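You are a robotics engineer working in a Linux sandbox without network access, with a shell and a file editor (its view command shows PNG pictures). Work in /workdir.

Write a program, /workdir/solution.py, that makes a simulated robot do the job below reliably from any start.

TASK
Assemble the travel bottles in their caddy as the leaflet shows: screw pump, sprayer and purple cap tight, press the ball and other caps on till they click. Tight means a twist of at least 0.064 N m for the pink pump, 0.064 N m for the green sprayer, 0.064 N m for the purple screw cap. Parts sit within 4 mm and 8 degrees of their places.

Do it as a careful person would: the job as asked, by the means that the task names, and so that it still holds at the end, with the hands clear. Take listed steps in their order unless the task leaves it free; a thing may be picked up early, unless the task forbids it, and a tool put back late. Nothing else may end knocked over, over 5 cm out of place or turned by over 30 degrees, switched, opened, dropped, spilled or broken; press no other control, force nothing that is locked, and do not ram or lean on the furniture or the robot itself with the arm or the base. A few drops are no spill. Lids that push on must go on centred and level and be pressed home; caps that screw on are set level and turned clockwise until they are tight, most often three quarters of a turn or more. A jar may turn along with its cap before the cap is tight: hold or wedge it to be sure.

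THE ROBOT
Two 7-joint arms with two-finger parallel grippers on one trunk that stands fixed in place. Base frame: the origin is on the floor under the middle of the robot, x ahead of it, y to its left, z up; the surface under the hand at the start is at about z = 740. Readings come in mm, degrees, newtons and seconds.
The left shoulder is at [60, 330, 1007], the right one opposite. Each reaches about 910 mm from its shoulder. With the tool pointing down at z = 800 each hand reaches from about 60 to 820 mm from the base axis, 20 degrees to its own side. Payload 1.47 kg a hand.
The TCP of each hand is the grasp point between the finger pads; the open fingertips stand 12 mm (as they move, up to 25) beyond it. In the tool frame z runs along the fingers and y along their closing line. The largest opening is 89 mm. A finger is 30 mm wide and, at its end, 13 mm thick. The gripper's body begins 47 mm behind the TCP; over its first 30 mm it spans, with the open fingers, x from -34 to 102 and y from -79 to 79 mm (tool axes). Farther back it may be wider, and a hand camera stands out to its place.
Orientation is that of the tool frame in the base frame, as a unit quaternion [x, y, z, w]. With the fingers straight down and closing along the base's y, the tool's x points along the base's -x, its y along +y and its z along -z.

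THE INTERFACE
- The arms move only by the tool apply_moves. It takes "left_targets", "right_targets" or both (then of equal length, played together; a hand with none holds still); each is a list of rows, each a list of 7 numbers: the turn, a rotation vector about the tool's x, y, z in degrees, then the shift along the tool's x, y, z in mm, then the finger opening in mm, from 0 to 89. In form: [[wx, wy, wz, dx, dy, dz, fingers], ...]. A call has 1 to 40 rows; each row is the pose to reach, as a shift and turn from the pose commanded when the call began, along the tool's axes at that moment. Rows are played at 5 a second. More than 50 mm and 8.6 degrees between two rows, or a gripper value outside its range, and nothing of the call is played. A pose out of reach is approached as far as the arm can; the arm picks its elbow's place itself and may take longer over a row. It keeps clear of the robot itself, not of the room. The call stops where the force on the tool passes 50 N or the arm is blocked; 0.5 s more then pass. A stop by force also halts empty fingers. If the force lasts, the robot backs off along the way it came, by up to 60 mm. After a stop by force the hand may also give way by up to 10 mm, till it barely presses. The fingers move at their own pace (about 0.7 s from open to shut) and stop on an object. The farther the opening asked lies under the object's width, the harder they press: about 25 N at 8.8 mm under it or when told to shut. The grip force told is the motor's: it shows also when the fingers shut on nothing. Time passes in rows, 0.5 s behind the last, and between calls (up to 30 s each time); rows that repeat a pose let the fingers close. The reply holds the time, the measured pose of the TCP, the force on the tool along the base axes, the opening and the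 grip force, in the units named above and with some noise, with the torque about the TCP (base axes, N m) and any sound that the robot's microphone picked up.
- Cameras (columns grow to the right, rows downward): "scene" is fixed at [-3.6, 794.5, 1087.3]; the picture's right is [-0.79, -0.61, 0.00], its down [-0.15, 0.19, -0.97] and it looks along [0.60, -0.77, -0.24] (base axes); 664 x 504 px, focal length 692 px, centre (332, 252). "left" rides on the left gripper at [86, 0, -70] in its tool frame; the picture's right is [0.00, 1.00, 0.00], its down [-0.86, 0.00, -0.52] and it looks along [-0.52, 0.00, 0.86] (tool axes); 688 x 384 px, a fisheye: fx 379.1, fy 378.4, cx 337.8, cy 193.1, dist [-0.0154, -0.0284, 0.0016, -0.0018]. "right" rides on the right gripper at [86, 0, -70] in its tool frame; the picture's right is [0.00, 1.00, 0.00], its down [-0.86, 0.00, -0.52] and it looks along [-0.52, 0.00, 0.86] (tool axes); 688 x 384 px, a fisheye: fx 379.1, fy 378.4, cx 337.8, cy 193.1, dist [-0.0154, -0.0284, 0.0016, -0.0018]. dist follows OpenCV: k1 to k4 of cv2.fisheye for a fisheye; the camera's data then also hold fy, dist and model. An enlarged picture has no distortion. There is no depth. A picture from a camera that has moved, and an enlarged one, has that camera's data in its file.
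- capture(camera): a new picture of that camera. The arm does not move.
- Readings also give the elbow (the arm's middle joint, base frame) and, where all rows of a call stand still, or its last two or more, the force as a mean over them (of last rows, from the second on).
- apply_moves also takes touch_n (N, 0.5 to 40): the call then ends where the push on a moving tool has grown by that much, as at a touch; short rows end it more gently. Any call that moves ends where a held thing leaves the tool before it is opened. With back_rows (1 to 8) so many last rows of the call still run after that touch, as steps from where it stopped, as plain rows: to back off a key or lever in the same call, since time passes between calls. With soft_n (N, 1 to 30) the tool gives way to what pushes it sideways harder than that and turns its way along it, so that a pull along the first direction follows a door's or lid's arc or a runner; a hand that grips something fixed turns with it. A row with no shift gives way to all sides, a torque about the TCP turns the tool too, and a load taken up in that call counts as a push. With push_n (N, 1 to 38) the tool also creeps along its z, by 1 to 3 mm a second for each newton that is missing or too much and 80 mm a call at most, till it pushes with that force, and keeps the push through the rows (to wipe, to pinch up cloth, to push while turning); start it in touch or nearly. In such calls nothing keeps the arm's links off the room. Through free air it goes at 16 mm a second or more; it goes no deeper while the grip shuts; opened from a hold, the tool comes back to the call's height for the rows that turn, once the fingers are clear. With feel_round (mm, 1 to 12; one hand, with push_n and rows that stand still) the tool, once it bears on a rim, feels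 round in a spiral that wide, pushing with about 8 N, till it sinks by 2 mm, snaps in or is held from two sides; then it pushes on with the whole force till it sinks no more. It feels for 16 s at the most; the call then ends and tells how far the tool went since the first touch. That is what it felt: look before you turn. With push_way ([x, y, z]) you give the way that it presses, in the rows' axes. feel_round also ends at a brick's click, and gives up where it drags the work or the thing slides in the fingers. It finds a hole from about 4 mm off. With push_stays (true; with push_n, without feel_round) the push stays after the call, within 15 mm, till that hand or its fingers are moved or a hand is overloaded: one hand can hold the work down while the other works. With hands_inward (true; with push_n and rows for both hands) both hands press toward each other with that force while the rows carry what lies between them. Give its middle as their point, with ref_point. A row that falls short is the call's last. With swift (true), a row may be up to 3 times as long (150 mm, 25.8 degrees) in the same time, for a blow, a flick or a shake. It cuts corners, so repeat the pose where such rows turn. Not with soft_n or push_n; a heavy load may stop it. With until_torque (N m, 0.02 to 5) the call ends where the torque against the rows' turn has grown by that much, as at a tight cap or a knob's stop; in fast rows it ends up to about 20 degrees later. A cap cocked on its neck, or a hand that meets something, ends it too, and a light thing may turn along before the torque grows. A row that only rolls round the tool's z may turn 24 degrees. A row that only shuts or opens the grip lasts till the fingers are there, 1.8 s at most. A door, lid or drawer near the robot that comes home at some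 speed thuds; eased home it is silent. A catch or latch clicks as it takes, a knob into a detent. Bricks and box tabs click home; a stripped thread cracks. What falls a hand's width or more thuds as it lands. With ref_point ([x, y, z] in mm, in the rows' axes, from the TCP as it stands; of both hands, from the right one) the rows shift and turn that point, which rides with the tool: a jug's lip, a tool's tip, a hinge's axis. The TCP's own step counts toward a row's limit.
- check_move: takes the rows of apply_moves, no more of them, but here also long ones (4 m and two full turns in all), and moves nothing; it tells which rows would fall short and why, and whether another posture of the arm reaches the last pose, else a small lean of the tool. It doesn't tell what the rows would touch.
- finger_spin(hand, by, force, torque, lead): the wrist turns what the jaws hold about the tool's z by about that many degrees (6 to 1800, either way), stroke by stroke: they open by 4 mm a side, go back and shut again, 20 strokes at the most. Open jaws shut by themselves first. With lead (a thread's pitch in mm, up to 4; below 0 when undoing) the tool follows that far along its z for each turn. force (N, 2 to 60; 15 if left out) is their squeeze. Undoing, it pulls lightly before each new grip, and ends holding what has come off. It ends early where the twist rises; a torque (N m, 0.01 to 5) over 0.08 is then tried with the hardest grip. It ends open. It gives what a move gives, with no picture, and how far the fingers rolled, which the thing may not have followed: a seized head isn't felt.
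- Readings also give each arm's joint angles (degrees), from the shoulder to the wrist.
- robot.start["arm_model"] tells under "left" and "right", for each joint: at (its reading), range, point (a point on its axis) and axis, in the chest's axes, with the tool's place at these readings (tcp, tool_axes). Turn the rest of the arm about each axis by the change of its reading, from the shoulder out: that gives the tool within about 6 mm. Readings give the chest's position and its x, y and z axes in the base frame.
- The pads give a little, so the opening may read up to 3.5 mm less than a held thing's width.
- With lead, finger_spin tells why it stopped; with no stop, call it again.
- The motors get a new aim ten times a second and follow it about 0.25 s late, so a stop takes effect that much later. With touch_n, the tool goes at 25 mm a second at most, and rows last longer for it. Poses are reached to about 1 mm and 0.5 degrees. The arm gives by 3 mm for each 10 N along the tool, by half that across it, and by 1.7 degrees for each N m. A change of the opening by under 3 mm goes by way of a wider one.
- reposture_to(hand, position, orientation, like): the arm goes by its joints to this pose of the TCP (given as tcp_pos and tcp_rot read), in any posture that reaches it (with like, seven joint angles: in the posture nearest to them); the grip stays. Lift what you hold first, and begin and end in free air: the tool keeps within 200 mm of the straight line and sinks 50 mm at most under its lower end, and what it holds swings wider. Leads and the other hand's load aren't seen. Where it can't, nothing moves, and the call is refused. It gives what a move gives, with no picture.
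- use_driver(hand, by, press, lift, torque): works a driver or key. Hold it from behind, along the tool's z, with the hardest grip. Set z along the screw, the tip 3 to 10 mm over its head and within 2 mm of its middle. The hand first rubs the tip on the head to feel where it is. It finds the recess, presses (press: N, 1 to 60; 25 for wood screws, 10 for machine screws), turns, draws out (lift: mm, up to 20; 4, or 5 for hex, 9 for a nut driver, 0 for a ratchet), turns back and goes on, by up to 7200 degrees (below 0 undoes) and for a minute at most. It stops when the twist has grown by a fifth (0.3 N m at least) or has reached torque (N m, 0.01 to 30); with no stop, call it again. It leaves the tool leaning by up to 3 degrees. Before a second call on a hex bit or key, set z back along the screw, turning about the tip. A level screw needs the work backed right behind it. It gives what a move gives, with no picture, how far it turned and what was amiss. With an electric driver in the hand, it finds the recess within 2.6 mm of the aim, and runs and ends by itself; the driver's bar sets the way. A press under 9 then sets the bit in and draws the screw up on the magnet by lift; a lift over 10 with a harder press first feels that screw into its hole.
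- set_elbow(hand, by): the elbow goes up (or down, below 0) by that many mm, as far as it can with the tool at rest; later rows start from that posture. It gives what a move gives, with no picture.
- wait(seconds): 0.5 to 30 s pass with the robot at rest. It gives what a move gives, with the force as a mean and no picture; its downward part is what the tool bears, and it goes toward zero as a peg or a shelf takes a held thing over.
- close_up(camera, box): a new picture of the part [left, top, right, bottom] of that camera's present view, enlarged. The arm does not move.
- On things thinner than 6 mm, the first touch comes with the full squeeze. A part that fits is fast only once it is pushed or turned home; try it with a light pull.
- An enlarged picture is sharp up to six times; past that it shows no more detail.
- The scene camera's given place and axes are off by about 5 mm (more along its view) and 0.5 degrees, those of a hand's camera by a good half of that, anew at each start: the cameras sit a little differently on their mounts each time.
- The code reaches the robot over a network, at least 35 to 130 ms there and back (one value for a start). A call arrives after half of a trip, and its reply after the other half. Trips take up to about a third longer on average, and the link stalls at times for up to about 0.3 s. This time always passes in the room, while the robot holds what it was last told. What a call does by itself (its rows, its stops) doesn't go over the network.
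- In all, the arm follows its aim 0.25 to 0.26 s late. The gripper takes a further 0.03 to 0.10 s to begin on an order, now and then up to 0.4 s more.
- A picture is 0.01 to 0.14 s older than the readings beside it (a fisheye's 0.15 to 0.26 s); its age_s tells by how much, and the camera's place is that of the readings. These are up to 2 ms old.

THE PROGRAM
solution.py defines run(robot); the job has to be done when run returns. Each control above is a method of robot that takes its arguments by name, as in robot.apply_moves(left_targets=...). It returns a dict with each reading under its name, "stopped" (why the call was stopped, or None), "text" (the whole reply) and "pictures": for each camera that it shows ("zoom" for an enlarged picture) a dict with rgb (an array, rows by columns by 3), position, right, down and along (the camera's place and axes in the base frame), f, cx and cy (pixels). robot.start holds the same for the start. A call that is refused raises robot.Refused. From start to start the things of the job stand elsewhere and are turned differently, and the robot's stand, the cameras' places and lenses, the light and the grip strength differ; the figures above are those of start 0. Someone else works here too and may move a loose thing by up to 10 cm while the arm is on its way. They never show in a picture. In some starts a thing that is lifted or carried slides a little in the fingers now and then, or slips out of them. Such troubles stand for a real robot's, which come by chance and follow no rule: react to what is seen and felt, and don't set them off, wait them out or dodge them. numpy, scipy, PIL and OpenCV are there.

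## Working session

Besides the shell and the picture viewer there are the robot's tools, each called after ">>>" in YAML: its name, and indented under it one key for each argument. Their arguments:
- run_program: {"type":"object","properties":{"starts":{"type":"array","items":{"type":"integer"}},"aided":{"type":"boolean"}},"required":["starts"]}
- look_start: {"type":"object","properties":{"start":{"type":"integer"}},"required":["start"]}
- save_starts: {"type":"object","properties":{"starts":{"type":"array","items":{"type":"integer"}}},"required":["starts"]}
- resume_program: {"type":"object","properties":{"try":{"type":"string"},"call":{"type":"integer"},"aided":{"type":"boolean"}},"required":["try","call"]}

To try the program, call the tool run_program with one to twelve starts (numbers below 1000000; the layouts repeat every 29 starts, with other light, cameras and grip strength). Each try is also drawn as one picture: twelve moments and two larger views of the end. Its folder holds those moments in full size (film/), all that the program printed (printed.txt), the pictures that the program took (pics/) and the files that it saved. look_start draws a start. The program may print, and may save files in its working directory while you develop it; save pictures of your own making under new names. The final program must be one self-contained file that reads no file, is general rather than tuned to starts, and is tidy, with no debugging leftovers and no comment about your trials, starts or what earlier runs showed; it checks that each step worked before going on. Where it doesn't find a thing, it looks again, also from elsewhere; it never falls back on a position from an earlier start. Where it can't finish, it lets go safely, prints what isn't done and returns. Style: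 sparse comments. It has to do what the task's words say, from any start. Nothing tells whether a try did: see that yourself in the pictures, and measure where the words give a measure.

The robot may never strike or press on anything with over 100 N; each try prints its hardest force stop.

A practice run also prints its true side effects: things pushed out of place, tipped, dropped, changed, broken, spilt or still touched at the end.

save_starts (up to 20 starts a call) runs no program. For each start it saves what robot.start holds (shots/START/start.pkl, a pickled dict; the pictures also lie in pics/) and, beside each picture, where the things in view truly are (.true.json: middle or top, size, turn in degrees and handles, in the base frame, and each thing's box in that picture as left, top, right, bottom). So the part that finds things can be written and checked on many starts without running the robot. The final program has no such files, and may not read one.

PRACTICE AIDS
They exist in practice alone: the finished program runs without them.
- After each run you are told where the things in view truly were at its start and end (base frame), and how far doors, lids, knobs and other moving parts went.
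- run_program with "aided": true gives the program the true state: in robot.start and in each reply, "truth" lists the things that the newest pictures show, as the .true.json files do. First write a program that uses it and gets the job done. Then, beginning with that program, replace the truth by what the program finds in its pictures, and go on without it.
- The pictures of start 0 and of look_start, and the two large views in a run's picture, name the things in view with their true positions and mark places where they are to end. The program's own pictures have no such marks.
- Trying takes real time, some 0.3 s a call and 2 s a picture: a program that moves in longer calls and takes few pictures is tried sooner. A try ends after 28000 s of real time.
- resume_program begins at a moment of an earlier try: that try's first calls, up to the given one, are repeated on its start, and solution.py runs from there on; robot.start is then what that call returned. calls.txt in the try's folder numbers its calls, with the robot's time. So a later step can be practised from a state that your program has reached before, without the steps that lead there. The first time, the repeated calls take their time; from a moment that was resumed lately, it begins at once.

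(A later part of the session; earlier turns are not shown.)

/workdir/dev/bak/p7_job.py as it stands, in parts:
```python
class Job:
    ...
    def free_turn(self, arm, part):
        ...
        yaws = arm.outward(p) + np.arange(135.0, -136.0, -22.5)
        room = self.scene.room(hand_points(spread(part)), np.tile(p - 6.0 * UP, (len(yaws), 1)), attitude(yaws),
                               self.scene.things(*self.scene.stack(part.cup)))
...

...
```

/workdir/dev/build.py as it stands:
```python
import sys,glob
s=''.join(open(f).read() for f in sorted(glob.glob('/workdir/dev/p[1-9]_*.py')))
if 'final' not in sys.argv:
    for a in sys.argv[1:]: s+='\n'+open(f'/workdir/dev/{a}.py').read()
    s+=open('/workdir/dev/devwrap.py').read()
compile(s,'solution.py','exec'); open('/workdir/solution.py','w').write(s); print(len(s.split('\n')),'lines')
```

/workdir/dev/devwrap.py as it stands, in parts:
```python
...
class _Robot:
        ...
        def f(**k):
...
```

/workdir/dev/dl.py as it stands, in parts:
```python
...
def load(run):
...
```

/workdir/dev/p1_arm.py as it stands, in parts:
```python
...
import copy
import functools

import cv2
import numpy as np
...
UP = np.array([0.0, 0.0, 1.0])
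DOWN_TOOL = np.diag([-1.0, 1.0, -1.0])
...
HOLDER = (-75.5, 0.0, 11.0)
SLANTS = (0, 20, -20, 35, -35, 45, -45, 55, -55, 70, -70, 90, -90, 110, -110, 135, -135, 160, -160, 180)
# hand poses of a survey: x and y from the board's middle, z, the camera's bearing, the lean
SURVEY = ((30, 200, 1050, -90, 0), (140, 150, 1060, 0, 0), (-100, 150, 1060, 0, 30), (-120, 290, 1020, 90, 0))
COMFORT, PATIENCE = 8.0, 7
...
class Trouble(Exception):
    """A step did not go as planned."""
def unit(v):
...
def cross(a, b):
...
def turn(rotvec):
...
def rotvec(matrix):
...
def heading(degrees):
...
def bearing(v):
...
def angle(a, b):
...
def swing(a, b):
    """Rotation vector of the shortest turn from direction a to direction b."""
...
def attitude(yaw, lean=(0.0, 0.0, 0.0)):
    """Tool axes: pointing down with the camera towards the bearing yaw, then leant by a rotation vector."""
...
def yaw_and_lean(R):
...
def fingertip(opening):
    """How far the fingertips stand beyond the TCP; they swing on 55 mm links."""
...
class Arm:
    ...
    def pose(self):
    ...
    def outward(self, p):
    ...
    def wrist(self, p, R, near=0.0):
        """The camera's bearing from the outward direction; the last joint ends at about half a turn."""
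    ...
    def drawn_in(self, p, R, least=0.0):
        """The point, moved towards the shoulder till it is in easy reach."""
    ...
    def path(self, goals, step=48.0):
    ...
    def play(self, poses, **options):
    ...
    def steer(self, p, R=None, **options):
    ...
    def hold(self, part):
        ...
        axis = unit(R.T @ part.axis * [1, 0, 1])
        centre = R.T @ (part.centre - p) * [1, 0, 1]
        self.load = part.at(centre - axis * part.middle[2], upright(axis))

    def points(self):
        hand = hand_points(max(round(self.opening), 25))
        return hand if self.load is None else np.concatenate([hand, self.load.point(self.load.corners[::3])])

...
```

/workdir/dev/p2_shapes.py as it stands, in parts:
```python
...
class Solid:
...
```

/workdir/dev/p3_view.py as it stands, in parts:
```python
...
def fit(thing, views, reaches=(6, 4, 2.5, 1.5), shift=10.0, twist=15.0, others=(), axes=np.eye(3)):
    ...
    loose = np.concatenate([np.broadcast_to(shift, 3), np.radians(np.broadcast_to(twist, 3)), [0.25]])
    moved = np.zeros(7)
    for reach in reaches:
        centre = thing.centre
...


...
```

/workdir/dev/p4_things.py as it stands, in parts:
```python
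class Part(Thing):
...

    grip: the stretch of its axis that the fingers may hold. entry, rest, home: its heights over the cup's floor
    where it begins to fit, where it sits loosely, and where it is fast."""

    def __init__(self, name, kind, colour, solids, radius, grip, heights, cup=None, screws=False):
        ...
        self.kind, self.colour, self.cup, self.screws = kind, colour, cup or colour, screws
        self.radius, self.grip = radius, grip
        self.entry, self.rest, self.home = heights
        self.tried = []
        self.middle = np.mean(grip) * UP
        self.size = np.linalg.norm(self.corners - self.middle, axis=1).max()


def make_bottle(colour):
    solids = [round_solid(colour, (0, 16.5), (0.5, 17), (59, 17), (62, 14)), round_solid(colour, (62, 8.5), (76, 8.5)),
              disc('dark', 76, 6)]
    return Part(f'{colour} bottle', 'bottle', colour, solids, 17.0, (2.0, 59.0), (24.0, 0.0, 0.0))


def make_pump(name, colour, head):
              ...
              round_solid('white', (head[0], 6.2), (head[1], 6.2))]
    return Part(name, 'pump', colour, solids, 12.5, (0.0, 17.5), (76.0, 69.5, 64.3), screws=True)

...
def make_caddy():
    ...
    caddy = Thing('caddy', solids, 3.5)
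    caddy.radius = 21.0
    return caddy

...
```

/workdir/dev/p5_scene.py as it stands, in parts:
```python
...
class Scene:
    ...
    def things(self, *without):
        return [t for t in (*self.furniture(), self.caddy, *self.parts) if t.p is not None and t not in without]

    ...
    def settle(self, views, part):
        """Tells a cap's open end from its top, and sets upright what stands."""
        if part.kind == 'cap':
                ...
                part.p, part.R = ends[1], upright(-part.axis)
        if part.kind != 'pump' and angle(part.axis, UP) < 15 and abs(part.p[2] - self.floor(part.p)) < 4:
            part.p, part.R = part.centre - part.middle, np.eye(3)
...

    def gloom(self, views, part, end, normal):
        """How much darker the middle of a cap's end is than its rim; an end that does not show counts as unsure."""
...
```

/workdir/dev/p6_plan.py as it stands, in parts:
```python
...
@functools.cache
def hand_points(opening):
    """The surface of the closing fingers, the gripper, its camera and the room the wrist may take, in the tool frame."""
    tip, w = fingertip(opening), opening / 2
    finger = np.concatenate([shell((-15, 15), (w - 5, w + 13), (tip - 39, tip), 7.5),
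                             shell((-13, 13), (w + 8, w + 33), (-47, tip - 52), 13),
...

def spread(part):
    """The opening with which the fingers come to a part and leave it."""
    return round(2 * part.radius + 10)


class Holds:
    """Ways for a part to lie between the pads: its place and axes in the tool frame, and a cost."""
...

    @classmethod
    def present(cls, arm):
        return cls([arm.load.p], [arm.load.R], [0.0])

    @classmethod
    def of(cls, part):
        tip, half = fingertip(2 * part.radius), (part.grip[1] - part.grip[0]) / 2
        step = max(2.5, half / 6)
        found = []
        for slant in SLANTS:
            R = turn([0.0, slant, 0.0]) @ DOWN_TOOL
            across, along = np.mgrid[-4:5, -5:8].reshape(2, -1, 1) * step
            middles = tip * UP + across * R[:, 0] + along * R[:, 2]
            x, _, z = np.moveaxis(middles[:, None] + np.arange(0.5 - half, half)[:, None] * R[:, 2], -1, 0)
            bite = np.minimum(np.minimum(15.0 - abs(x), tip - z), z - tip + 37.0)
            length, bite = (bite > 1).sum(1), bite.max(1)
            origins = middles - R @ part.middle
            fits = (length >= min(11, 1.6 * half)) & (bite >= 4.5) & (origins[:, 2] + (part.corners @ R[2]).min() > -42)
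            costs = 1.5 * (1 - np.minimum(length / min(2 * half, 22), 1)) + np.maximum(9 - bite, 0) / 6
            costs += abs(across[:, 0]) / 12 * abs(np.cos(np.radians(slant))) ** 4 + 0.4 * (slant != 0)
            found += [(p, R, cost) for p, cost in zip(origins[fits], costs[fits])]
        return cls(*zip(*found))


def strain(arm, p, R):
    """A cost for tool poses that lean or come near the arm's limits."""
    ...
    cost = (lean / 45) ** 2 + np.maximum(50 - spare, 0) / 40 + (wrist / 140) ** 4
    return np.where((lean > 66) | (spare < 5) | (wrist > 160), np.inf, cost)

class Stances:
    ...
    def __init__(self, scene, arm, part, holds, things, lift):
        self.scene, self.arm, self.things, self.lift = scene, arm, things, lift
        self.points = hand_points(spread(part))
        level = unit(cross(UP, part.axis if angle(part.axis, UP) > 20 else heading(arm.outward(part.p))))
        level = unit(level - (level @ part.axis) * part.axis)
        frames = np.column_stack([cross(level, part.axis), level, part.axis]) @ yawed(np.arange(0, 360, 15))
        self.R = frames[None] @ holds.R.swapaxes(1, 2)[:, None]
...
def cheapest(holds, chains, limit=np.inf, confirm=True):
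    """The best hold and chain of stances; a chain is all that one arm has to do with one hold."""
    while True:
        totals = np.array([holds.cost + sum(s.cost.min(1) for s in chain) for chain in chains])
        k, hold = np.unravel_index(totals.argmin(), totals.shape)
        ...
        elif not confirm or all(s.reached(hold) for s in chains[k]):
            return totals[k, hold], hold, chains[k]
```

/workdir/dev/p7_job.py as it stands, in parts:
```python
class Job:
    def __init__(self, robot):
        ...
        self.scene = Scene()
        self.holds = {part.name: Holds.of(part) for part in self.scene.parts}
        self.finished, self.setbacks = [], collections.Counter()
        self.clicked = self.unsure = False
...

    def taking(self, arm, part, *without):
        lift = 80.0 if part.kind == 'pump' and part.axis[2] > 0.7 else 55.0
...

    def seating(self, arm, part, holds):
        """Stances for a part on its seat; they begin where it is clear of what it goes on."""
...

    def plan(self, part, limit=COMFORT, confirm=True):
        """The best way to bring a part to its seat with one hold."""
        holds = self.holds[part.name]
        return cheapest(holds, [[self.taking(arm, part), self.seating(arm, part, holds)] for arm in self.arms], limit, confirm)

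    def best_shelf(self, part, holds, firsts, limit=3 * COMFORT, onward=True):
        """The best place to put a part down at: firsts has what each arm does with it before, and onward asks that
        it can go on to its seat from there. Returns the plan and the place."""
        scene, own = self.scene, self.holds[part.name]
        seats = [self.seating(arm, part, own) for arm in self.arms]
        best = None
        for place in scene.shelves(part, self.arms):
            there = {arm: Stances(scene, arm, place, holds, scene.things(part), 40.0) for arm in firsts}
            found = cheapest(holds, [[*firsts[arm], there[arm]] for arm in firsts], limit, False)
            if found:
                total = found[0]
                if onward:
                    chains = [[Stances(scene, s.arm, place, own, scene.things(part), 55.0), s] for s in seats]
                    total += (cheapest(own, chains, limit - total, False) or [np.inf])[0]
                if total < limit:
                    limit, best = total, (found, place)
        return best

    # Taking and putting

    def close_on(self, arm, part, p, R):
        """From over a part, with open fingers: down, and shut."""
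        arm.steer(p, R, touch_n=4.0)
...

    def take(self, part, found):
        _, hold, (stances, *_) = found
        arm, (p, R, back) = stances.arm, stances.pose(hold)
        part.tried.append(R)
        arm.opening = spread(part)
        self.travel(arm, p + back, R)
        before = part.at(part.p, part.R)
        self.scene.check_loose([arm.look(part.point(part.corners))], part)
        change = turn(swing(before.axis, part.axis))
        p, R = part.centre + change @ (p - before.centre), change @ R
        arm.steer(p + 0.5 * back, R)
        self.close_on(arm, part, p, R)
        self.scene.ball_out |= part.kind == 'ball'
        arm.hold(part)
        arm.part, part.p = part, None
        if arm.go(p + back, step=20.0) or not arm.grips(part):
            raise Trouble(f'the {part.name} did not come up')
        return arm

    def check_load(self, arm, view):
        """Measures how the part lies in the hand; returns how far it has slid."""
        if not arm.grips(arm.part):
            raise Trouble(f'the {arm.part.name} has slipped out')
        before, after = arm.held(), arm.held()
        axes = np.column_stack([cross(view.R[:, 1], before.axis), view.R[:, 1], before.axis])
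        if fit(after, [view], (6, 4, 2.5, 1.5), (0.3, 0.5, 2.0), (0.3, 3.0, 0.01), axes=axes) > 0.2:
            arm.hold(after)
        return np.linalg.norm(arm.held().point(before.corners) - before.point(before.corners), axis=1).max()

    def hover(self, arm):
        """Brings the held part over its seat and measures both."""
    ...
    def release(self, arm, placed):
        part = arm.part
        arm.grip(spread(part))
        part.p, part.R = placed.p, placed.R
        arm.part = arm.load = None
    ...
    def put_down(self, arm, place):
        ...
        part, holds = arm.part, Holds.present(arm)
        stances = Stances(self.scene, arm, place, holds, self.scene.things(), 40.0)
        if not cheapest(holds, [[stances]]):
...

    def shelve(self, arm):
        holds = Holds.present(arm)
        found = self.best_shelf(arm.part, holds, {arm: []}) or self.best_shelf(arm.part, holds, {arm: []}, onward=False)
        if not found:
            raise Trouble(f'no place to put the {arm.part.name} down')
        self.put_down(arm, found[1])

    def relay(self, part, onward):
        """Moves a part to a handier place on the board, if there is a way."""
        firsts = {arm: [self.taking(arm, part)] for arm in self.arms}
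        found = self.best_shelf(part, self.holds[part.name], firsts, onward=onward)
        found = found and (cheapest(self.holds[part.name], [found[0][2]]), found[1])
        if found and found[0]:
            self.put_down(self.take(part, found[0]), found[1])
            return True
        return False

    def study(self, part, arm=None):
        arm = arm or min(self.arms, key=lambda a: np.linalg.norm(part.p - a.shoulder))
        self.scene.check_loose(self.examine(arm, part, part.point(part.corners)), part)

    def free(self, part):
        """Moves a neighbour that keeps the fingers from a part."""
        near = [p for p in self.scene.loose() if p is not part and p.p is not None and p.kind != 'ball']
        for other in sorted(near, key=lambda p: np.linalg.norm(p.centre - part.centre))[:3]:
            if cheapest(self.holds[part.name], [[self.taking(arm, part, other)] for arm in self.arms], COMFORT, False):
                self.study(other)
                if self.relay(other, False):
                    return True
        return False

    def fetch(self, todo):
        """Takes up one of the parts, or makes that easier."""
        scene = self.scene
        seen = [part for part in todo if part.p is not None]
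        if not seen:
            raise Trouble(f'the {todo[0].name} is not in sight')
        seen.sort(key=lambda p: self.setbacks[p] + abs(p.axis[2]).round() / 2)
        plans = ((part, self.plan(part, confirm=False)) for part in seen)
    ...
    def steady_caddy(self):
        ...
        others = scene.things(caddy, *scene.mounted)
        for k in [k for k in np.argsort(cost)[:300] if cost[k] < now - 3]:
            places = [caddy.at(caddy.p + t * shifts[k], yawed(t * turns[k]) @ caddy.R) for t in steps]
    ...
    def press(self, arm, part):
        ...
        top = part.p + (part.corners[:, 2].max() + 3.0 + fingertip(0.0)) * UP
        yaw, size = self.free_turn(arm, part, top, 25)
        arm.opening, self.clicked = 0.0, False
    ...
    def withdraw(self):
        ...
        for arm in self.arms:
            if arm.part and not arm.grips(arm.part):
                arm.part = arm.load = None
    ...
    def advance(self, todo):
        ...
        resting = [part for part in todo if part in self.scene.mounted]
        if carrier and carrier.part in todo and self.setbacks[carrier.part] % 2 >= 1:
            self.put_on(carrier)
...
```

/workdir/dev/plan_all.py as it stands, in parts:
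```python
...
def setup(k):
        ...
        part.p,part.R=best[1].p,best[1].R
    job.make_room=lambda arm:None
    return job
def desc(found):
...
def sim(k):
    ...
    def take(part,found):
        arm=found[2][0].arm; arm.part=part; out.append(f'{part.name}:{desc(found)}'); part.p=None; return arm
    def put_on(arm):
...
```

View /workdir/dev/v.png

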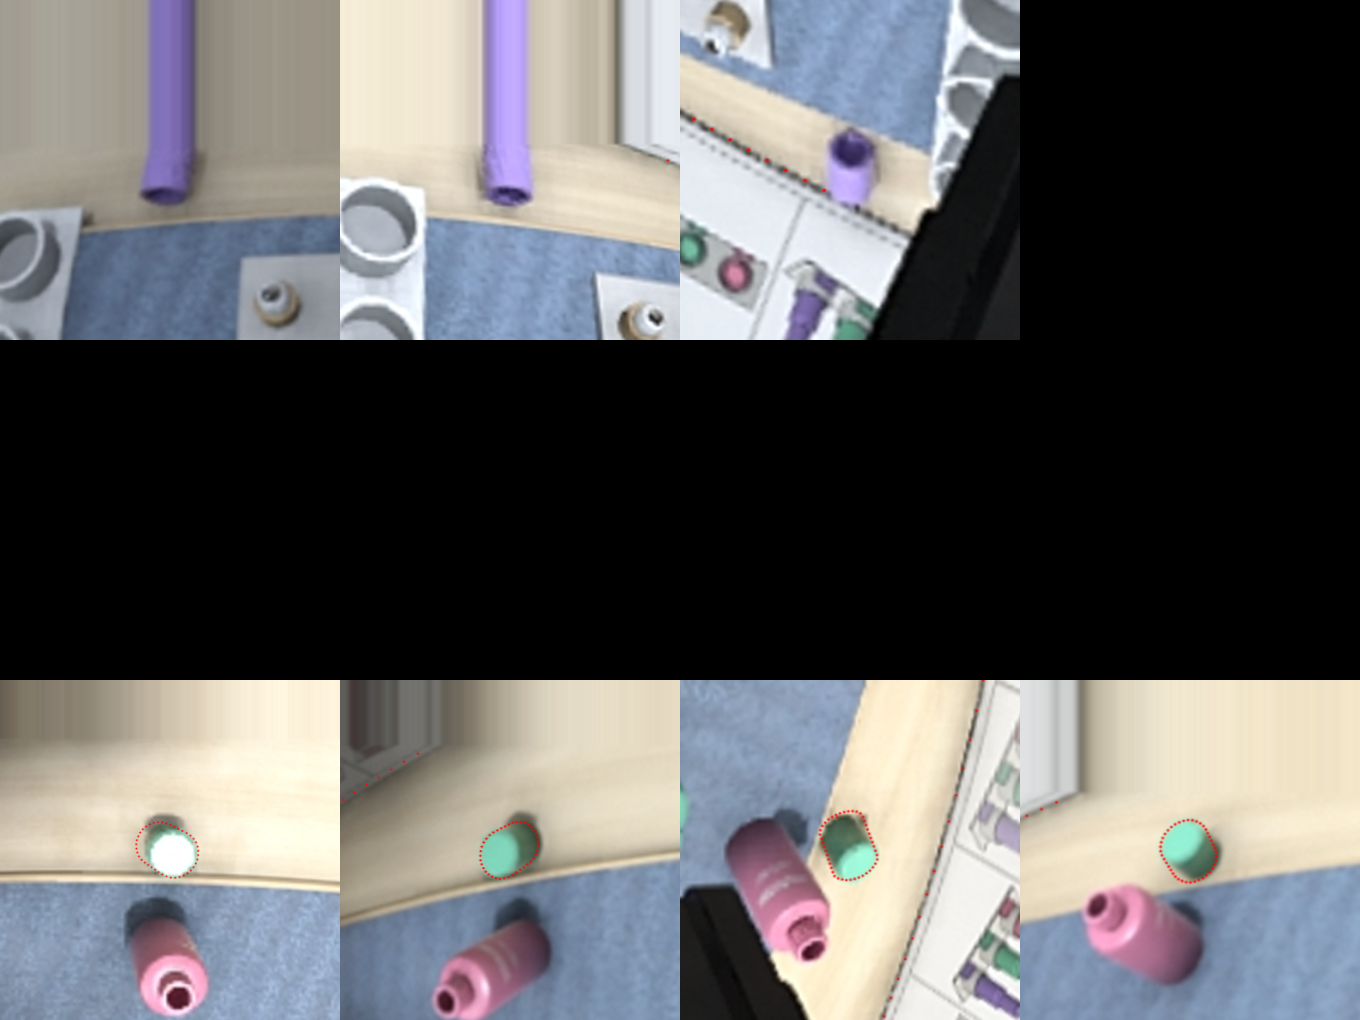

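```bash
cd /workdir/dev; cat > cover.py <<'E'
from plan_all import *
job=Job(Rob(1))
def vw(arm,p,R):
    v=copy.copy(arm.first_view); f=arm.first_view
    v.given_eye=p+R@(f.R.T@(f.given_eye-f.p)); v.given_axes=f.given_axes@f.R@R.T; v.p,v.R=p,R; v.place(); return v
gx,gy=np.mgrid[-230:291:10,-400:401:10]
def seen(pose,b):
    x,y,z,yaw,lean=pose; out=[]
    grid=np.stack([gx+b[0],gy+b[1],gx*0+755.],-1)
    for arm in job.arms:
        R=attitude(yaw*arm.sign,[0,-lean,0]); p=arm.drawn_in(np.array([b[0]+x,b[1]+y*arm.sign,z*1.]),R); v=vw(arm,p,R)
        ok=np.all([v.clear(grid+d) for d in lattice(18,36)],0); d=np.linalg.norm(grid-v.eye,axis=-1)
        out.append(ok*np.clip((420/d)**2,0,1))
    return sum(out)
B=[(597,27),(585,-90),(531,64),(485,10),(391,128),(390,20)]
if __name__=='__main__':
    cands=[(x,y,z,yaw,lean) for x in(-200,-120,-40,40,120) for y in(150,220,300) for z in(1030,1070) for yaw in(-135,-90,-45,0,45,90,135) for lean in(0,15,30,45)]
    def okp(c):
        x,y,z,yaw,lean=c
        for b in B:
            for arm in job.arms:
                R=attitude(yaw*arm.sign,[0,-lean,0]); p=arm.drawn_in(np.array([b[0]+x,b[1]+y*arm.sign,z*1.]),R)
                if abs(arm.wrist(p,R))>150 or p[0]-247*R[0,2]<130: return False
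        return y>=200 or yaw>=0
    cands=[c for c in cands if okp(c)]; print(len(cands))
    S={c:np.array([seen(c,b) for b in B],np.float32) for c in cands+list(SURVEY)}
    W=((gx<240)|(gy<-150))*((gy<340))
    def score(L): t=sum(S[c] for c in L); return (W*np.maximum(3.0-t,0)**3).sum()/W.sum()/len(B)
    print('old',score(SURVEY)); L=list(SURVEY)
    L.append(min(cands,key=lambda c:score(L+[c]))); print(L,score(L)); L1=list(L)
    for it in range(2):
        for i in range(5): L[i]=min(cands,key=lambda c:score(L[:i]+[c]+L[i+1:]))
    print(L,score(L))
    ims=[cv2.resize(cv2.applyColorMap((np.clip(sum(S[c] for c in LL)[i]/5,0,1)*255).astype(np.uint8)[::-1,::-1],cv2.COLORMAP_JET),None,fx=4,fy=4,interpolation=0) for LL in(SURVEY,L1,L) for i in(0,2,4)]
    cat('/workdir/dev/v.png',ims,3,1)
E
OMP_NUM_THREADS=1 python3 cover.py
```

```text
460
old 0.9955839348470231
[(30, 200, 1050, -90, 0), (140, 150, 1060, 0, 0), (-100, 150, 1060, 0, 30), (-120, 290, 1020, 90, 0), (120, 150, 1030, 0, 30)] 0.10348695799166208
[(40, 220, 1030, -135, 0), (-120, 220, 1070, 45, 15), (-120, 300, 1030, 0, 30), (40, 220, 1070, 45, 0), (120, 150, 1070, 0, 30)] 0.007773236376710869
```

View /workdir/dev/v.png

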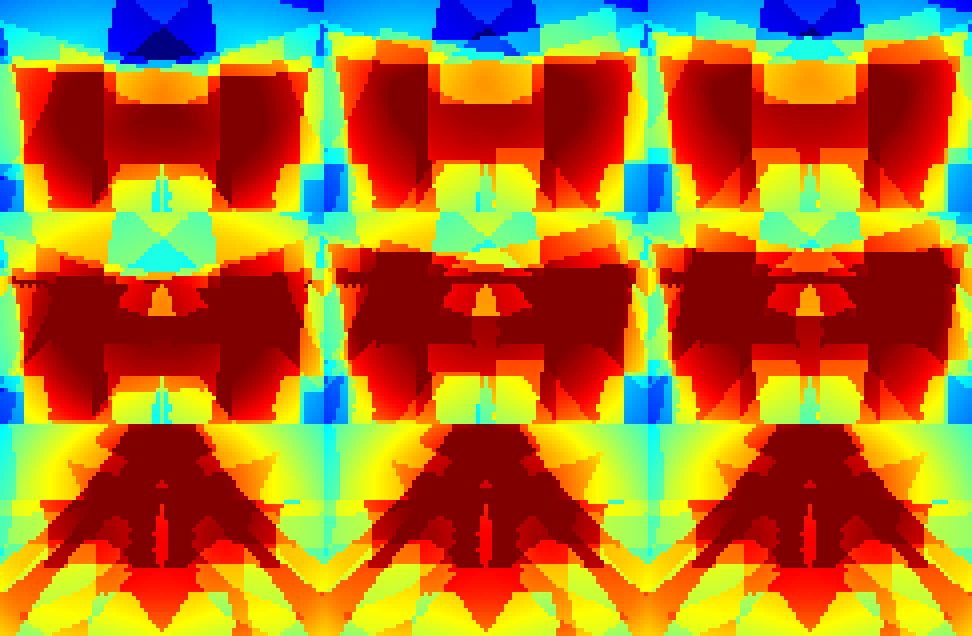

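```bash
cd /workdir/dev; cat > ed.py <<'E'
def sub(f,a,b,n=1):
    s=open(f).read(); assert s.count(a)>=1,(f,a); open(f,'w').write(s.replace(a,b) if n==0 else s.replace(a,b,n))
def block(f,a,b,new):
    s=open(f).read(); i=s.index(a); j=s.index(b,i+1) if b else len(s); open(f,'w').write(s[:i]+new+s[j:])
P1,P2,P3,P4,P5,P6,P7='p1_arm.py p2_shapes.py p3_view.py p4_things.py p5_scene.py p6_plan.py p7_job.py'.split()
E
python3 - <<'E'
from ed import *
block(P1,'SURVEY = ','COMFORT','''SURVEY = ((40, 220, 1030, -135, 0), (120, 150, 1070, 0, 30), (-120, 300, 1030, 0, 30), (-120, 220, 1070, 45, 15),
          (40, 220, 1070, 45, 0))
''')
sub(P1,'''        centre = R.T @ (part.centre - p) * [1, 0, 1]
        self.load = part.at(centre - axis * part.middle[2], upright(axis))''','''        middle = np.mean(part.grip)
        self.load = part.at(R.T @ (part.point(middle * UP) - p) * [1, 0, 1] - axis * middle, upright(axis))''')
sub(P1,'''        hand = hand_points(max(round(self.opening), 25))
        return hand if self.load is None else np.concatenate([hand, self.load.point(self.load.corners[::3])])''',
'''        if self.load is None:
            return hand_points(max(round(self.opening), 10))
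        return np.concatenate([hand_points(spread(self.load)), self.load.point(self.load.corners[::3])])''')
sub(P3,'''    moved = np.zeros(7)
    for reach in reaches:''','''    moved = np.zeros(7)
    for reach in reaches if views else ():''')
sub(P4,"        self.tried = []\n","        self.tried, self.handles = [], []\n")
sub(P4,'''

def make_bottle''','''
    def variants(self):
        """The part as it is held to be put on, then as it may be held only to be moved."""
        twins = [self.at(self.p, self.R) for _ in self.handles]
        for twin, handle in zip(twins, self.handles):
            twin.radius, twin.grip = handle
        return [self, *twins]


def make_bottle''')
sub(P4,"    return Part(name, 'pump', colour, solids, 12.5, (0.0, 17.5), (76.0, 69.5, 64.3), screws=True)",
"""    pump = Part(name, 'pump', colour, solids, 12.5, (0.0, 17.5), (76.0, 69.5, 64.3), screws=True)
    pump.handles = [(6.2, head), (1.6, (-50.0, -10.0))]
    return pump""")
sub(P5,"        return [t for t in (*self.furniture(), self.caddy, *self.parts) if t.p is not None and t not in without]",
"""        names = [t.name for t in without]
        return [t for t in (*self.furniture(), self.caddy, *self.parts) if t.p is not None and t.name not in names]""")
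block(P5,"        if part.kind != 'pump' and angle(part.axis, UP) < 15","    def gloom",'''        lying = part.kind == 'cap' and abs(part.axis[2]) < 0.4
        if part.kind != 'pump' and (lying or part.axis[2] > 0.9):
            R = upright(part.axis * [1, 1, 0] if lying else UP)
            twin = part.at(part.centre - R @ part.middle, R)
            twin.p[2] = self.floor(twin.centre) + lying * part.radius
            others, sunk = self.things(part), abs(twin.centre[2] - part.centre[2])
            score = fit(twin, views, (2.5, 1.5), (5, 5, 0.3), (0.01, 0.01, 10), others)
            if sunk < 4 and (angle(twin.axis, part.axis) < 6 or score > 0.9 * likeness(part, views, others)):
                part.p, part.R = twin.p, twin.R

''')
sub(P5,"Tells a cap's open end from its top, and sets upright what stands.","Tells a cap's open end from its top, and sets a part square on the surface if the views allow it.")
block(P6,"    @classmethod\n    def of(cls","def strain",'''    @classmethod
    def of(cls, part):
        tip, half = fingertip(2 * part.radius), (part.grip[1] - part.grip[0]) / 2
        step = max(2.5, half / 6)
        pad = shell((-15, 15), (part.radius, part.radius), (tip - 39, tip), 4.0)
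        found = []
        for slant in SLANTS:
            R = turn([0.0, slant, 0.0]) @ DOWN_TOOL
            across, along = np.mgrid[-4:5, -8:9].reshape(2, -1, 1) * step
            middles = tip * UP + across * R[:, 0] + along * R[:, 2]
            x, _, z = np.moveaxis(middles[:, None] + np.arange(0.5 - half, half)[:, None] * R[:, 2], -1, 0)
            bite = np.minimum(np.minimum(15.0 - abs(x), tip - z), z - tip + 37.0)
            length, bite = (bite > 1).sum(1), bite.max(1)
            origins = middles - R[:, 2] * np.mean(part.grip)
            fits = (length >= min(11, 1.6 * half, 4 + part.radius)) & (bite >= min(4.5, part.radius + 1.5))
            fits &= origins[:, 2] + (part.corners @ R[2]).min() > -42
            fits[fits] = part.at(np.zeros(3), R).gap(pad - origins[fits, None], 1.0).min(1, initial=1.0) > -0.5
            costs = 1.5 * (1 - np.minimum(length / min(2 * half, 22), 1)) + np.maximum(9 - bite, 0) / 6
            costs += abs(across[:, 0]) / 12 * abs(np.cos(np.radians(slant))) ** 4 + 0.4 * (slant != 0)
            found += [(p, R, cost) for p, cost in zip(origins[fits], costs[fits])]
        return cls(*zip(*found))


''')
sub(P6,"        self.scene, self.arm, self.things, self.lift = scene, arm, things, lift\n","        self.scene, self.arm, self.part, self.things, self.lift = scene, arm, part, things, lift\n")
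sub(P6,'''        level = unit(cross(UP, part.axis if angle(part.axis, UP) > 20 else heading(arm.outward(part.p))))
''','''        lying = abs(part.axis[2]) < 0.94
        level = unit(cross(UP, part.axis if lying else heading(arm.outward(part.p))))
''')
sub(P6,"yawed(np.arange(0, 360, 15))","yawed(np.arange(0, 360, 7.5 if lying else 15))")
sub(P6,"    return round(2 * part.radius + 10)","    return round(2 * part.radius + 10)")
# job
sub(P7,"        self.holds = {part.name: Holds.of(part) for part in self.scene.parts}\n","")
block(P7,"    def taking(self","    def seating",'''    def taking(self, arm, part, holds, *without):
        lift = 80.0 if part.kind == 'pump' and part.axis[2] > 0.7 else 55.0
        stances = Stances(self.scene, arm, part, holds, self.scene.things(part, *without), lift)
        for R in part.tried:
            stances.shun(R, 1.0)
        return stances

''')
block(P7,"    def plan(self","    # Taking and putting",'''    def plan(self, part, limit=COMFORT, confirm=True):
        """The best way to bring a part to its seat with one hold."""
        holds = Holds.of(part)
        chains = [[self.taking(arm, part, holds), self.seating(arm, part, holds)] for arm in self.arms]
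        return cheapest(holds, chains, limit, confirm)

    def best_shelf(self, part, held, holds, firsts, onward):
        """The best place to put a part down at, and the plan for it.

        held: the part as it is gripped. firsts: the stances that come before, for each arm that may do it.
        onward: whether it has to go on to its seat from there."""
        scene, things, own = self.scene, self.scene.things(part), Holds.of(part)
        seats = [self.seating(arm, part, own) for arm in self.arms]
        limit, best = 2 * COMFORT, None
        for place in scene.shelves(part, self.arms):
            rest = 0.0
            if onward:
                rest = cheapest(own, [[Stances(scene, s.arm, place, own, things, 55.0), s] for s in seats], COMFORT, False)
                rest = rest[0] if rest else np.inf
            if rest < limit:
                chains = [[*firsts[arm], Stances(scene, arm, held.at(place.p, place.R), holds, things, 40.0)] for arm in firsts]
                found = cheapest(holds, chains, limit - rest, False)
                if found:
                    limit, best = rest + found[0], (place, found[2])
        return best

''')
block(P7,"    def take(self","    def check_load",'''    def take(self, part, found):
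        _, hold, (stances, *_) = found
        arm, (p, R, back) = stances.arm, stances.pose(hold)
        before = stances.part.at(part.p, part.R)
        part.tried.append(R)
        arm.opening = spread(before)
        self.travel(arm, p + back, R)
        self.scene.check_loose([arm.look(part.point(part.corners))], part)
        change = turn(swing(before.axis, part.axis))
        p, R = part.centre + change @ (p - before.centre), change @ R
        arm.steer(p + 0.5 * back, R)
        self.close_on(arm, before, p, R)
        self.scene.ball_out |= part.kind == 'ball'
        arm.hold(before.at(part.p, part.R))
        arm.part, part.p = part, None
        if arm.play(arm.path(self.way_out(arm, back), 20.0)) or not arm.grips(before):
            raise Trouble(f'the {part.name} did not come up')
        return arm

    def way_out(self, arm, back):
        """Lifts what has been gripped: straight, or first sideways where something hangs over it."""
        start, ways = arm.aim_p + 8.0 * unit(back), []
        for side in [np.zeros(3), *40.0 * heading(np.arange(0.0, 360.0, 45.0))]:
            goals = [start, start + side, start + side + back]
            p = np.concatenate([np.linspace(a, b, 12) for a, b in zip(goals, goals[1:])])
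            room = self.scene.room(arm.points(), p, np.tile(arm.aim_R, (len(p), 1, 1)), self.scene.things(), 2.0)
            ways.append((room.min() + room.mean() - 2.0 * side.any(), goals if side.any() else [arm.aim_p + back]))
        return [(p, arm.aim_R) for p in max(ways, key=lambda way: way[0])[1]]

''')
sub(P7,"        if not arm.grips(arm.part):\n            raise Trouble(f'the {arm.part.name} has slipped out')","        if not arm.grips(arm.load):\n            raise Trouble(f'the {arm.part.name} has slipped out')")
sub(P7,"        arm.grip(spread(part))\n        part.p, part.R = placed.p, placed.R","        arm.grip(spread(arm.load))\n        part.p, part.R = placed.p, placed.R")
sub(P7,"Stances(self.scene, arm, place, holds, self.scene.things(), 40.0)","Stances(self.scene, arm, arm.load.at(place.p, place.R), holds, self.scene.things(), 40.0)")
block(P7,"    def shelve(self","    def study",'''    def shelve(self, arm):
        for onward in (True, False):
            found = self.best_shelf(arm.part, arm.load, Holds.present(arm), {arm: []}, onward)
            if found:
                return self.put_down(arm, found[0])
        raise Trouble(f'no place to put the {arm.part.name} down')

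    def relay(self, part, onward):
        """Moves a part to a handier place on the board, if there is a way."""
        for held in part.variants():
            holds = Holds.of(held)
            firsts = {arm: [self.taking(arm, held, holds)] for arm in self.arms}
            while cheapest(holds, list(firsts.values()), COMFORT):
                place, chain = self.best_shelf(part, held, holds, firsts, onward) or (None, None)
                if not place:
                    break
                found = cheapest(holds, [chain], 2 * COMFORT)
                if found:
                    self.put_down(self.take(part, found), place)
                    return True
                del firsts[chain[0].arm]
        return False

''')
block(P7,"    def free(self","    def fetch",'''    def free(self, part):
        """Moves a neighbour that keeps the fingers from a part."""
        holds = Holds.of(part)

        def takeable(*without):
            return cheapest(holds, [[self.taking(arm, part, holds, *without)] for arm in self.arms], COMFORT, False)

        near = [p for p in self.scene.loose() if p is not part and p.p is not None and p.kind != 'ball']
        near.sort(key=lambda p: np.linalg.norm(p.centre - part.centre))
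        for other in [] if takeable() else near[:3]:
            if takeable(other):
                self.study(other)
                if self.relay(other, False):
                    return True
        return False

''')
sub(P6,'''    while True:
        totals''','''    while chains:
        totals''')
sub(P6,'''            return totals[k, hold], hold, chains[k]
''','''            return totals[k, hold], hold, chains[k]
    return None
''')
sub(P7,"np.argsort(cost)[:300]","np.argsort(cost)[:2000]")
sub(P7,"if arm.part and not arm.grips(arm.part):","if arm.part and not arm.grips(arm.load):")
sub(P7,"        if carrier and carrier.part in todo and self.setbacks[carrier.part] % 2 >= 1:","        if carrier and carrier.part in todo and carrier.load.grip == carrier.part.grip and self.setbacks[carrier.part] % 2 >= 1:")
sub(P7,"self.free_turn(arm, part, top, 25)","self.free_turn(arm, part, top, 10)")
sub('plan_all.py',"    job.make_room=lambda arm:None\n","""    ds=[d for d in sorted(glob.glob('/workdir/runs/0*_start*')) if int(d.split('start')[1])%29==k and d.split('/')[-1][:3] in('016','019','020','021') and os.path.exists(d+'/meta.pkl')]
    if ds:
        m=pickle.load(open(ds[-1]+'/meta.pkl','rb'))['things']
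        for t in [sc.board,*sc.things()]:
            if t.name in m: t.p,t.R=m[t.name]
    job.make_room=lambda arm:None
""")
sub('plan_all.py',"out.append(f'{part.name}:{desc(found)}')","out.append(f'{part.name}:{desc(found)}'+('' if found[2][0].part.radius==part.radius else ' r%.1f'%found[2][0].part.radius))")
E
cat > pa.sh <<'E'
export OMP_NUM_THREADS=1 OPENBLAS_NUM_THREADS=1
echo "$@" | tr ' ' '\n' | timeout 560 xargs -P 2 -n 1 python3 plan_all.py 2>&1 | sed -e 's/ | turn225 sp[0-9]*//g' -e 's/ c[01]\.[0-9] 0\/0//g' -e 's/ | short 0//' | sort -n
E
bash pa.sh 5 9 15 18 19 25 6 2 3 12
```

```text
2 cpu19 DRAG 14 mm 0 deg short 11->0 | pkB:l | grB:l | puB:l | pk pump:r c0.8 2/0 r1.6 | DOWN | gr sprayer:l c6.9 60/45 | pk pump:l c4.8 55/35 | ball:l c3.8 0/0 | pu cap:l | gr cap:l | pk cap:l
3 cpu26 DRAG 12 mm 0 deg short 12->0 | grB:l | puB:r | pkB:l c1.6 20/20 | DOWN | pkB:l c2.7 35/55 | pk pump:l c6.0 61/45 | gr sprayer:l c1.6 9/20 | DOWN | gr sprayer:l c4.8 55/35 | ball:l c3.8 0/0 | pu cap:r | gr cap:r | pk cap:l
5 cpu10 short 0 | pkB:l | grB:l | puB:l | !!! no way to bring the pk pump to its place
6 cpu34 DRAG 34 mm 0 deg short 11->0 | grB:l | puB:l c1.6 13/35 | pkB:l c1.4 21/20 | DOWN | pkB:l c2.7 35/55 | pk pump:r c1.4 8/20 | DOWN | pk pump:l c5.3 45/45 | gr sprayer:l c0.8 16/0 | DOWN | gr sprayer:l c4.8 55/35 | ball:r c4.4 0/0 | pu cap:r | gr cap:l c2.0 0/0 | pk cap:r
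9 cpu34 DRAG 24 mm 0 deg short 22->0 | pkB:l | grB:l | puB:l | gr sprayer:r c4.4 55/35 | pk pump:l c1.4 37/0 | DOWN | pk pump:l c4.8 55/35 | ball:l c3.8 0/0 | pu cap:r | gr cap:r | pk cap:l
12 cpu19 DRAG 16 mm 0 deg short 16->0 | pkB:l | grB:l | puB:l | pk pump:l c5.6 64/45 | gr sprayer:r c2.5 15/20 | DOWN | gr sprayer:l c5.1 55/35 | ball:l c3.9 0/0 | pu cap:l | gr cap:l c2.1 16/0 | pk cap:r
15 cpu44 DRAG 16 mm 0 deg short 13->0 | pkB:l | grB:l | puB:l | pk pump:r c0.9 15/0 | DOWN | pk pump:l c4.9 55/35 | gr sprayer:r c3.3 15/20 | DOWN | gr sprayer:l c4.9 55/35 | ball:l c4.7 0/0 | pu cap:l | gr cap:r c2.1 0/0 | pk cap:r c0.8 1/0 | DOWN | pk cap:l c4.7 45/45
18 cpu26 DRAG 8 mm 0 deg short 8->0 | grB:l | puB:l | pkB:l c1.0 19/20 | DOWN | pkB:l c2.7 35/55 | pk pump:r c1.8 15/20 | DOWN | pk pump:l c4.8 55/35 | !!! no way to bring the gr sprayer to its place
19 cpu24 short 0 | pkB:l | grB:l | puB:l | gr sprayer:l c5.3 45/45 | pk pump:r c3.5 15/20 r6.2 | DOWN | pk pump:l c5.0 55/35 | ball:r c3.8 0/0 | pu cap:l | gr cap:l | pk cap:r
25 cpu31 DRAG 39 mm 12 deg short 43->0 | pkB:l | grB:l | puB:l | pk pump:l c6.4 38/55 | gr sprayer:r c4.4 21/20 | DOWN | gr sprayer:l c5.0 55/35 | ball:r c3.8 0/0 | pu cap:r c1.8 20/20 | DOWN | pu cap:l c4.3 35/55 | gr cap:r | pk cap:r c2.1 20/20
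```

```bash
cd /workdir/dev; python3 - <<'E'
from ed import *
import re
block(P4,"    def variants(self):","def make_bottle",'''    def variants(self):
        """The part as it is held to be put on, then as it may be held in tight places, only to be moved."""
        twins = [self]
        for margin in (10, 5):
            for radius, grip in [(self.radius, self.grip)] * (margin < 10) + self.handles:
                twins.append(self.at(self.p, self.R))
                twins[-1].radius, twins[-1].grip, twins[-1].spread = radius, grip, round(2 * radius + margin)
        return twins


''')
sub(P4,"        self.radius, self.grip = radius, grip\n","        self.radius, self.grip, self.spread = radius, grip, round(2 * radius + 10)\n")
sub(P4,"    grip: the stretch of its axis that the fingers may hold. entry, rest, home: its heights over the cup's floor\n    where it begins to fit, where it sits loosely, and where it is fast.",
"    grip: the stretch of its axis that the fingers may hold; spread: their opening as they come and leave.\n    entry, rest, home: its heights over the cup's floor where it begins to fit, sits loosely, and is fast.")
sub(P4,"    caddy.radius = 21.0\n","    caddy.radius, caddy.spread = 21.0, 52\n")
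block(P6,"def spread(part)","class Holds","")
sub(P6,"def hand_points(opening):","def hand_points(opening, closing=0.0):")
sub(P6,"(w - 5, w + 13)","(w - closing / 2, w + 13)")
sub(P6,"hand_points(spread(part))","hand_points(part.spread, part.spread - 2 * part.radius)")
sub(P6,"(lean > 66)","(lean > 60)")
sub(P6,"< -0.4)","< -0.5)")
for f in (P1,P7):
    s=open(f).read(); s=re.sub(r'spread\(([a-z.]+)\)',r'\1.spread',s); open(f,'w').write(s)
sub(P7,"carrier.load.grip == carrier.part.grip","carrier.load.spread == carrier.part.spread")
E
grep -n "spread" p7_job.py | head -30; bash pa.sh 5 18
```

```text
197:        arm.opening = before.spread
276:        arm.grip(arm.load.spread)
404:            if scene.room(hand_points(caddy.spread), p, R, scene.things(caddy)).min() > 2.5:
409:        arm.opening = caddy.spread
414:        arm.grip(caddy.spread)
446:        arm.opening = part.spread
464:        arm.grip(part.spread)
478:        yaw, size = self.free_turn(arm, part, self.top_grip(part), part.spread)
487:            arm.grip(part.spread)
516:        if carrier and carrier.part in todo and carrier.load.spread == carrier.part.spread and self.setbacks[carrier.part] % 2 >= 1:
5 cpu29 short 0 | pkB:l | grB:l | puB:l | pk pump:r c3.1 15/0 r1.6 | DOWN | pk pump:r c4.8 55/35 | gr sprayer:l c2.6 8/0 | DOWN | gr sprayer:r c4.8 55/35 | ball:r c3.8 0/0 | pu cap:r c4.7 37/55 | gr cap:r | pk cap:r
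18 cpu25 DRAG 8 mm 0 deg short 8->0 | grB:l | puB:l | pkB:l c1.0 19/20 | DOWN | pkB:l c2.7 35/55 | pk pump:r c1.8 15/20 | DOWN | pk pump:l c4.8 55/35 | !!! no way to bring the gr sprayer to its place
```

```bash
cd /workdir/dev; cat > t9.py <<'E'
from plan_all import *
job=setup(18); sc=job.scene; part=sc.parts[4]; print(part.p,part.axis,sc.leaflet.p,bearing(sc.leaflet.R[:,0]),sc.leaflet.local(part.point([[0,0,z] for z in(-50,0,9,31)])),sc.table)
for held in part.variants():
    holds=Holds.of(held); arm=job.arms[1]; st=job.taking(arm,held,holds)
    ok=np.argwhere(np.isfinite(st.cost)); p=st.p[tuple(ok.T)]; R=st.R[tuple(ok.T)]
    room=np.concatenate([sc.room(st.points,p[i:i+100],R[i:i+100],st.things,7.) for i in range(0,len(p),100)]) if len(p) else np.zeros(1)-99
    k=room.argmax(); print(held.radius,held.spread,len(holds.cost),len(ok),room.max())
    if len(p):
        W=p[k]+st.points@R[k].T
        for t in st.things:
            g=t.gap(W,7.)
            if g.min()<3: print('   ',t.name,g.min(),st.points[g.argmin()],'lean',rotvec(R[k]@attitude(yaw_and_lean(R[k])[0]).T))
E
python3 t9.py
```

```text
[ 633.54 -192.41  755.07] [-0.52  0.83 -0.21] [657.04 -11.6  739.78] -1.6543913066520495 [[   8.86 -222.01   26.02]
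 [ -18.27 -181.41   15.29]
 [ -23.15 -174.1    13.36]
 [ -35.09 -156.23    8.64]] 739.775755694714
12.5 35 829 319 -0.046197470277547836
    leaflet 0.4423953 [-15.   -30.5   24.34] lean [-48.62 -30.49   0.  ]
    rack -0.046204846 [-11.33  50.   -92.2 ] lean [-48.62 -30.49   0.  ]
6.2 22 4 0 -99.0
1.6 13 787 3407 1.1864088773727417
    leaflet 1.1864148 [-15.    19.5   24.94] lean [ -3.4  -54.75   0.  ]
    rack 2.2118092 [ 34.  -10.  -92.2] lean [ -3.4  -54.75   0.  ]
12.5 30 829 316 0.12053471058607101
    leaflet 0.12055593 [ 15.   -28.    24.67] lean [-36.5  -31.04   0.  ]
    rack 0.17979184 [ -55.   30. -118.] lean [-36.5  -31.04   0.  ]
6.2 17 4 0 -99.0
1.6 8 787 3753 2.2118027210235596
    leaflet 2.4792297 [-15.    17.    24.77] lean [ -3.4  -54.75   0.  ]
    rack 2.2118092 [ 34.  -10.  -92.2] lean [ -3.4  -54.75   0.  ]
```

```bash
cd /workdir/dev; python3 - <<'E'
from ed import *
sub(P6,"min(11, 1.6 * half, 4 + part.radius)","min(11, 1.2 * half)")
block(P7,"    def relay(self","    def study",'''    def relay(self, part, onward):
        """Moves a part to a handier place on the board, if there is a way."""
        for limit, held in itertools.product((0.6 * COMFORT, 1.5 * COMFORT), part.variants()):
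            holds = Holds.of(held)
            firsts = {arm: [self.taking(arm, held, holds)] for arm in self.arms}
            while cheapest(holds, list(firsts.values()), limit):
                place, chain = self.best_shelf(part, held, holds, firsts, onward) or (None, None)
                if not place:
                    break
                found = cheapest(holds, [chain], limit + COMFORT)
                if found:
                    self.put_down(self.take(part, found), place)
                    return True
                del firsts[chain[0].arm]
        return False

''')
sub(P7,"limit, best = 2 * COMFORT, None","limit, best = 3 * COMFORT, None")
sub(P1,"import functools\n","import functools\nimport itertools\n")
E
bash pa.sh 18 5 19 9; python3 build.py
```

```text
5 cpu29 short 0 | pkB:l | grB:l | puB:l | pk pump:r c3.1 15/0 r1.6 | DOWN | pk pump:r c4.8 55/35 | gr sprayer:l c2.6 8/0 | DOWN | gr sprayer:r c4.8 55/35 | ball:r c3.1 0/0 | pu cap:r c4.7 37/55 | gr cap:r | pk cap:r
9 cpu29 DRAG 24 mm 0 deg short 22->0 | pkB:l | grB:l | puB:l | gr sprayer:r c4.4 55/35 | pk pump:l c1.4 37/0 | DOWN | pk pump:l c4.8 55/35 | ball:r c3.1 0/0 | pu cap:r | gr cap:r | pk cap:l
18 cpu27 DRAG 8 mm 0 deg short 8->0 | grB:l | puB:l | pkB:l c1.0 19/20 | DOWN | pkB:l c2.7 35/55 | pk pump:r c1.8 15/20 | DOWN | pk pump:l c4.8 55/35 | !!! no way to bring the gr sprayer to its place
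19 cpu24 short 0 | pkB:l | grB:l | puB:l | gr sprayer:l c5.3 45/45 | pk pump:r c3.5 15/20 r6.2 | DOWN | pk pump:l c5.0 55/35 | ball:r c3.1 0/0 | pu cap:l | gr cap:l | pk cap:r
1791 lines
```

```bash
cd /workdir/dev; cat >> t9.py <<'E'
    for arm in job.arms:
        f=cheapest(holds,[[job.taking(arm,held,holds)]],99,False)
        if f:
            print('   ->',desc(f)); b=job.best_shelf(part,held,holds,{arm:f[2]},True); print('   shelf',b and b[0].p)
E
python3 t9.py | grep -v '^    '
```

```text
[ 633.54 -192.41  755.07] [-0.52  0.83 -0.21] [657.04 -11.6  739.78] -1.6543913066520495 [[   8.86 -222.01   26.02]
 [ -18.27 -181.41   15.29]
 [ -23.15 -174.1    13.36]
 [ -35.09 -156.23    8.64]] 739.775755694714
12.5 35 829 319 -0.046197470277547836
6.2 22 90 2 -12.849498748779297
1.6 13 669 2835 1.1864088773727417
12.5 30 829 316 0.12053471058607101
6.2 17 90 2 -12.849498748779297
1.6 8 669 3167 2.2118027210235596
```

```bash
cd /workdir/dev; python3 - <<'E'
from ed import *
sub(P6,"(bite >= min(4.5, part.radius + 1.5))","(bite >= (4.5 if part.radius > 7 else 2.4))")
sub(P1,"SLANTS = (0, 20, -20, 35, -35, 45, -45, 55, -55, 70, -70, 90, -90, 110, -110, 135, -135, 160, -160, 180)",
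"SLANTS = (0, 180, *(side * slant for slant in (20, 35, 45, 55, 70, 80, 90, 100, 110, 135, 160) for side in (1, -1)))")
E
python3 t9.py
```

```text
[ 633.54 -192.41  755.07] [-0.52  0.83 -0.21] [657.04 -11.6  739.78] -1.6543913066520495 [[   8.86 -222.01   26.02]
 [ -18.27 -181.41   15.29]
 [ -23.15 -174.1    13.36]
 [ -35.09 -156.23    8.64]] 739.775755694714
12.5 35 949 493 -0.046197470277547836
    leaflet 0.4423953 [-15.   -30.5   24.34] lean [-48.62 -30.49   0.  ]
    rack -0.046204846 [-11.33  50.   -92.2 ] lean [-48.62 -30.49   0.  ]
6.2 22 122 8 5.288698571509485
   -> r c2.1 2
   shelf [341.08 187.28 760.28]
1.6 13 817 4013 1.1864088773727417
    leaflet 1.1864148 [-15.    19.5   24.94] lean [ -3.4  -54.75   0.  ]
    rack 2.2118092 [ 34.  -10.  -92.2] lean [ -3.4  -54.75   0.  ]
12.5 30 949 490 1.110421061515808
    leaflet 1.1104057 [ 15.   -28.    24.67] lean [ 1.98 -7.48 -0.  ]
6.2 17 122 8 5.220461266821985
   -> r c2.1 2
   shelf [341.08 187.28 760.28]
1.6 8 817 4499 2.2118027210235596
    leaflet 2.4792297 [-15.    17.    24.77] lean [ -3.4  -54.75   0.  ]
    rack 2.2118092 [ 34.  -10.  -92.2] lean [ -3.4  -54.75   0.  ]
```

```bash
cd /workdir/dev; python3 build.py
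```

```text
1791 lines
```

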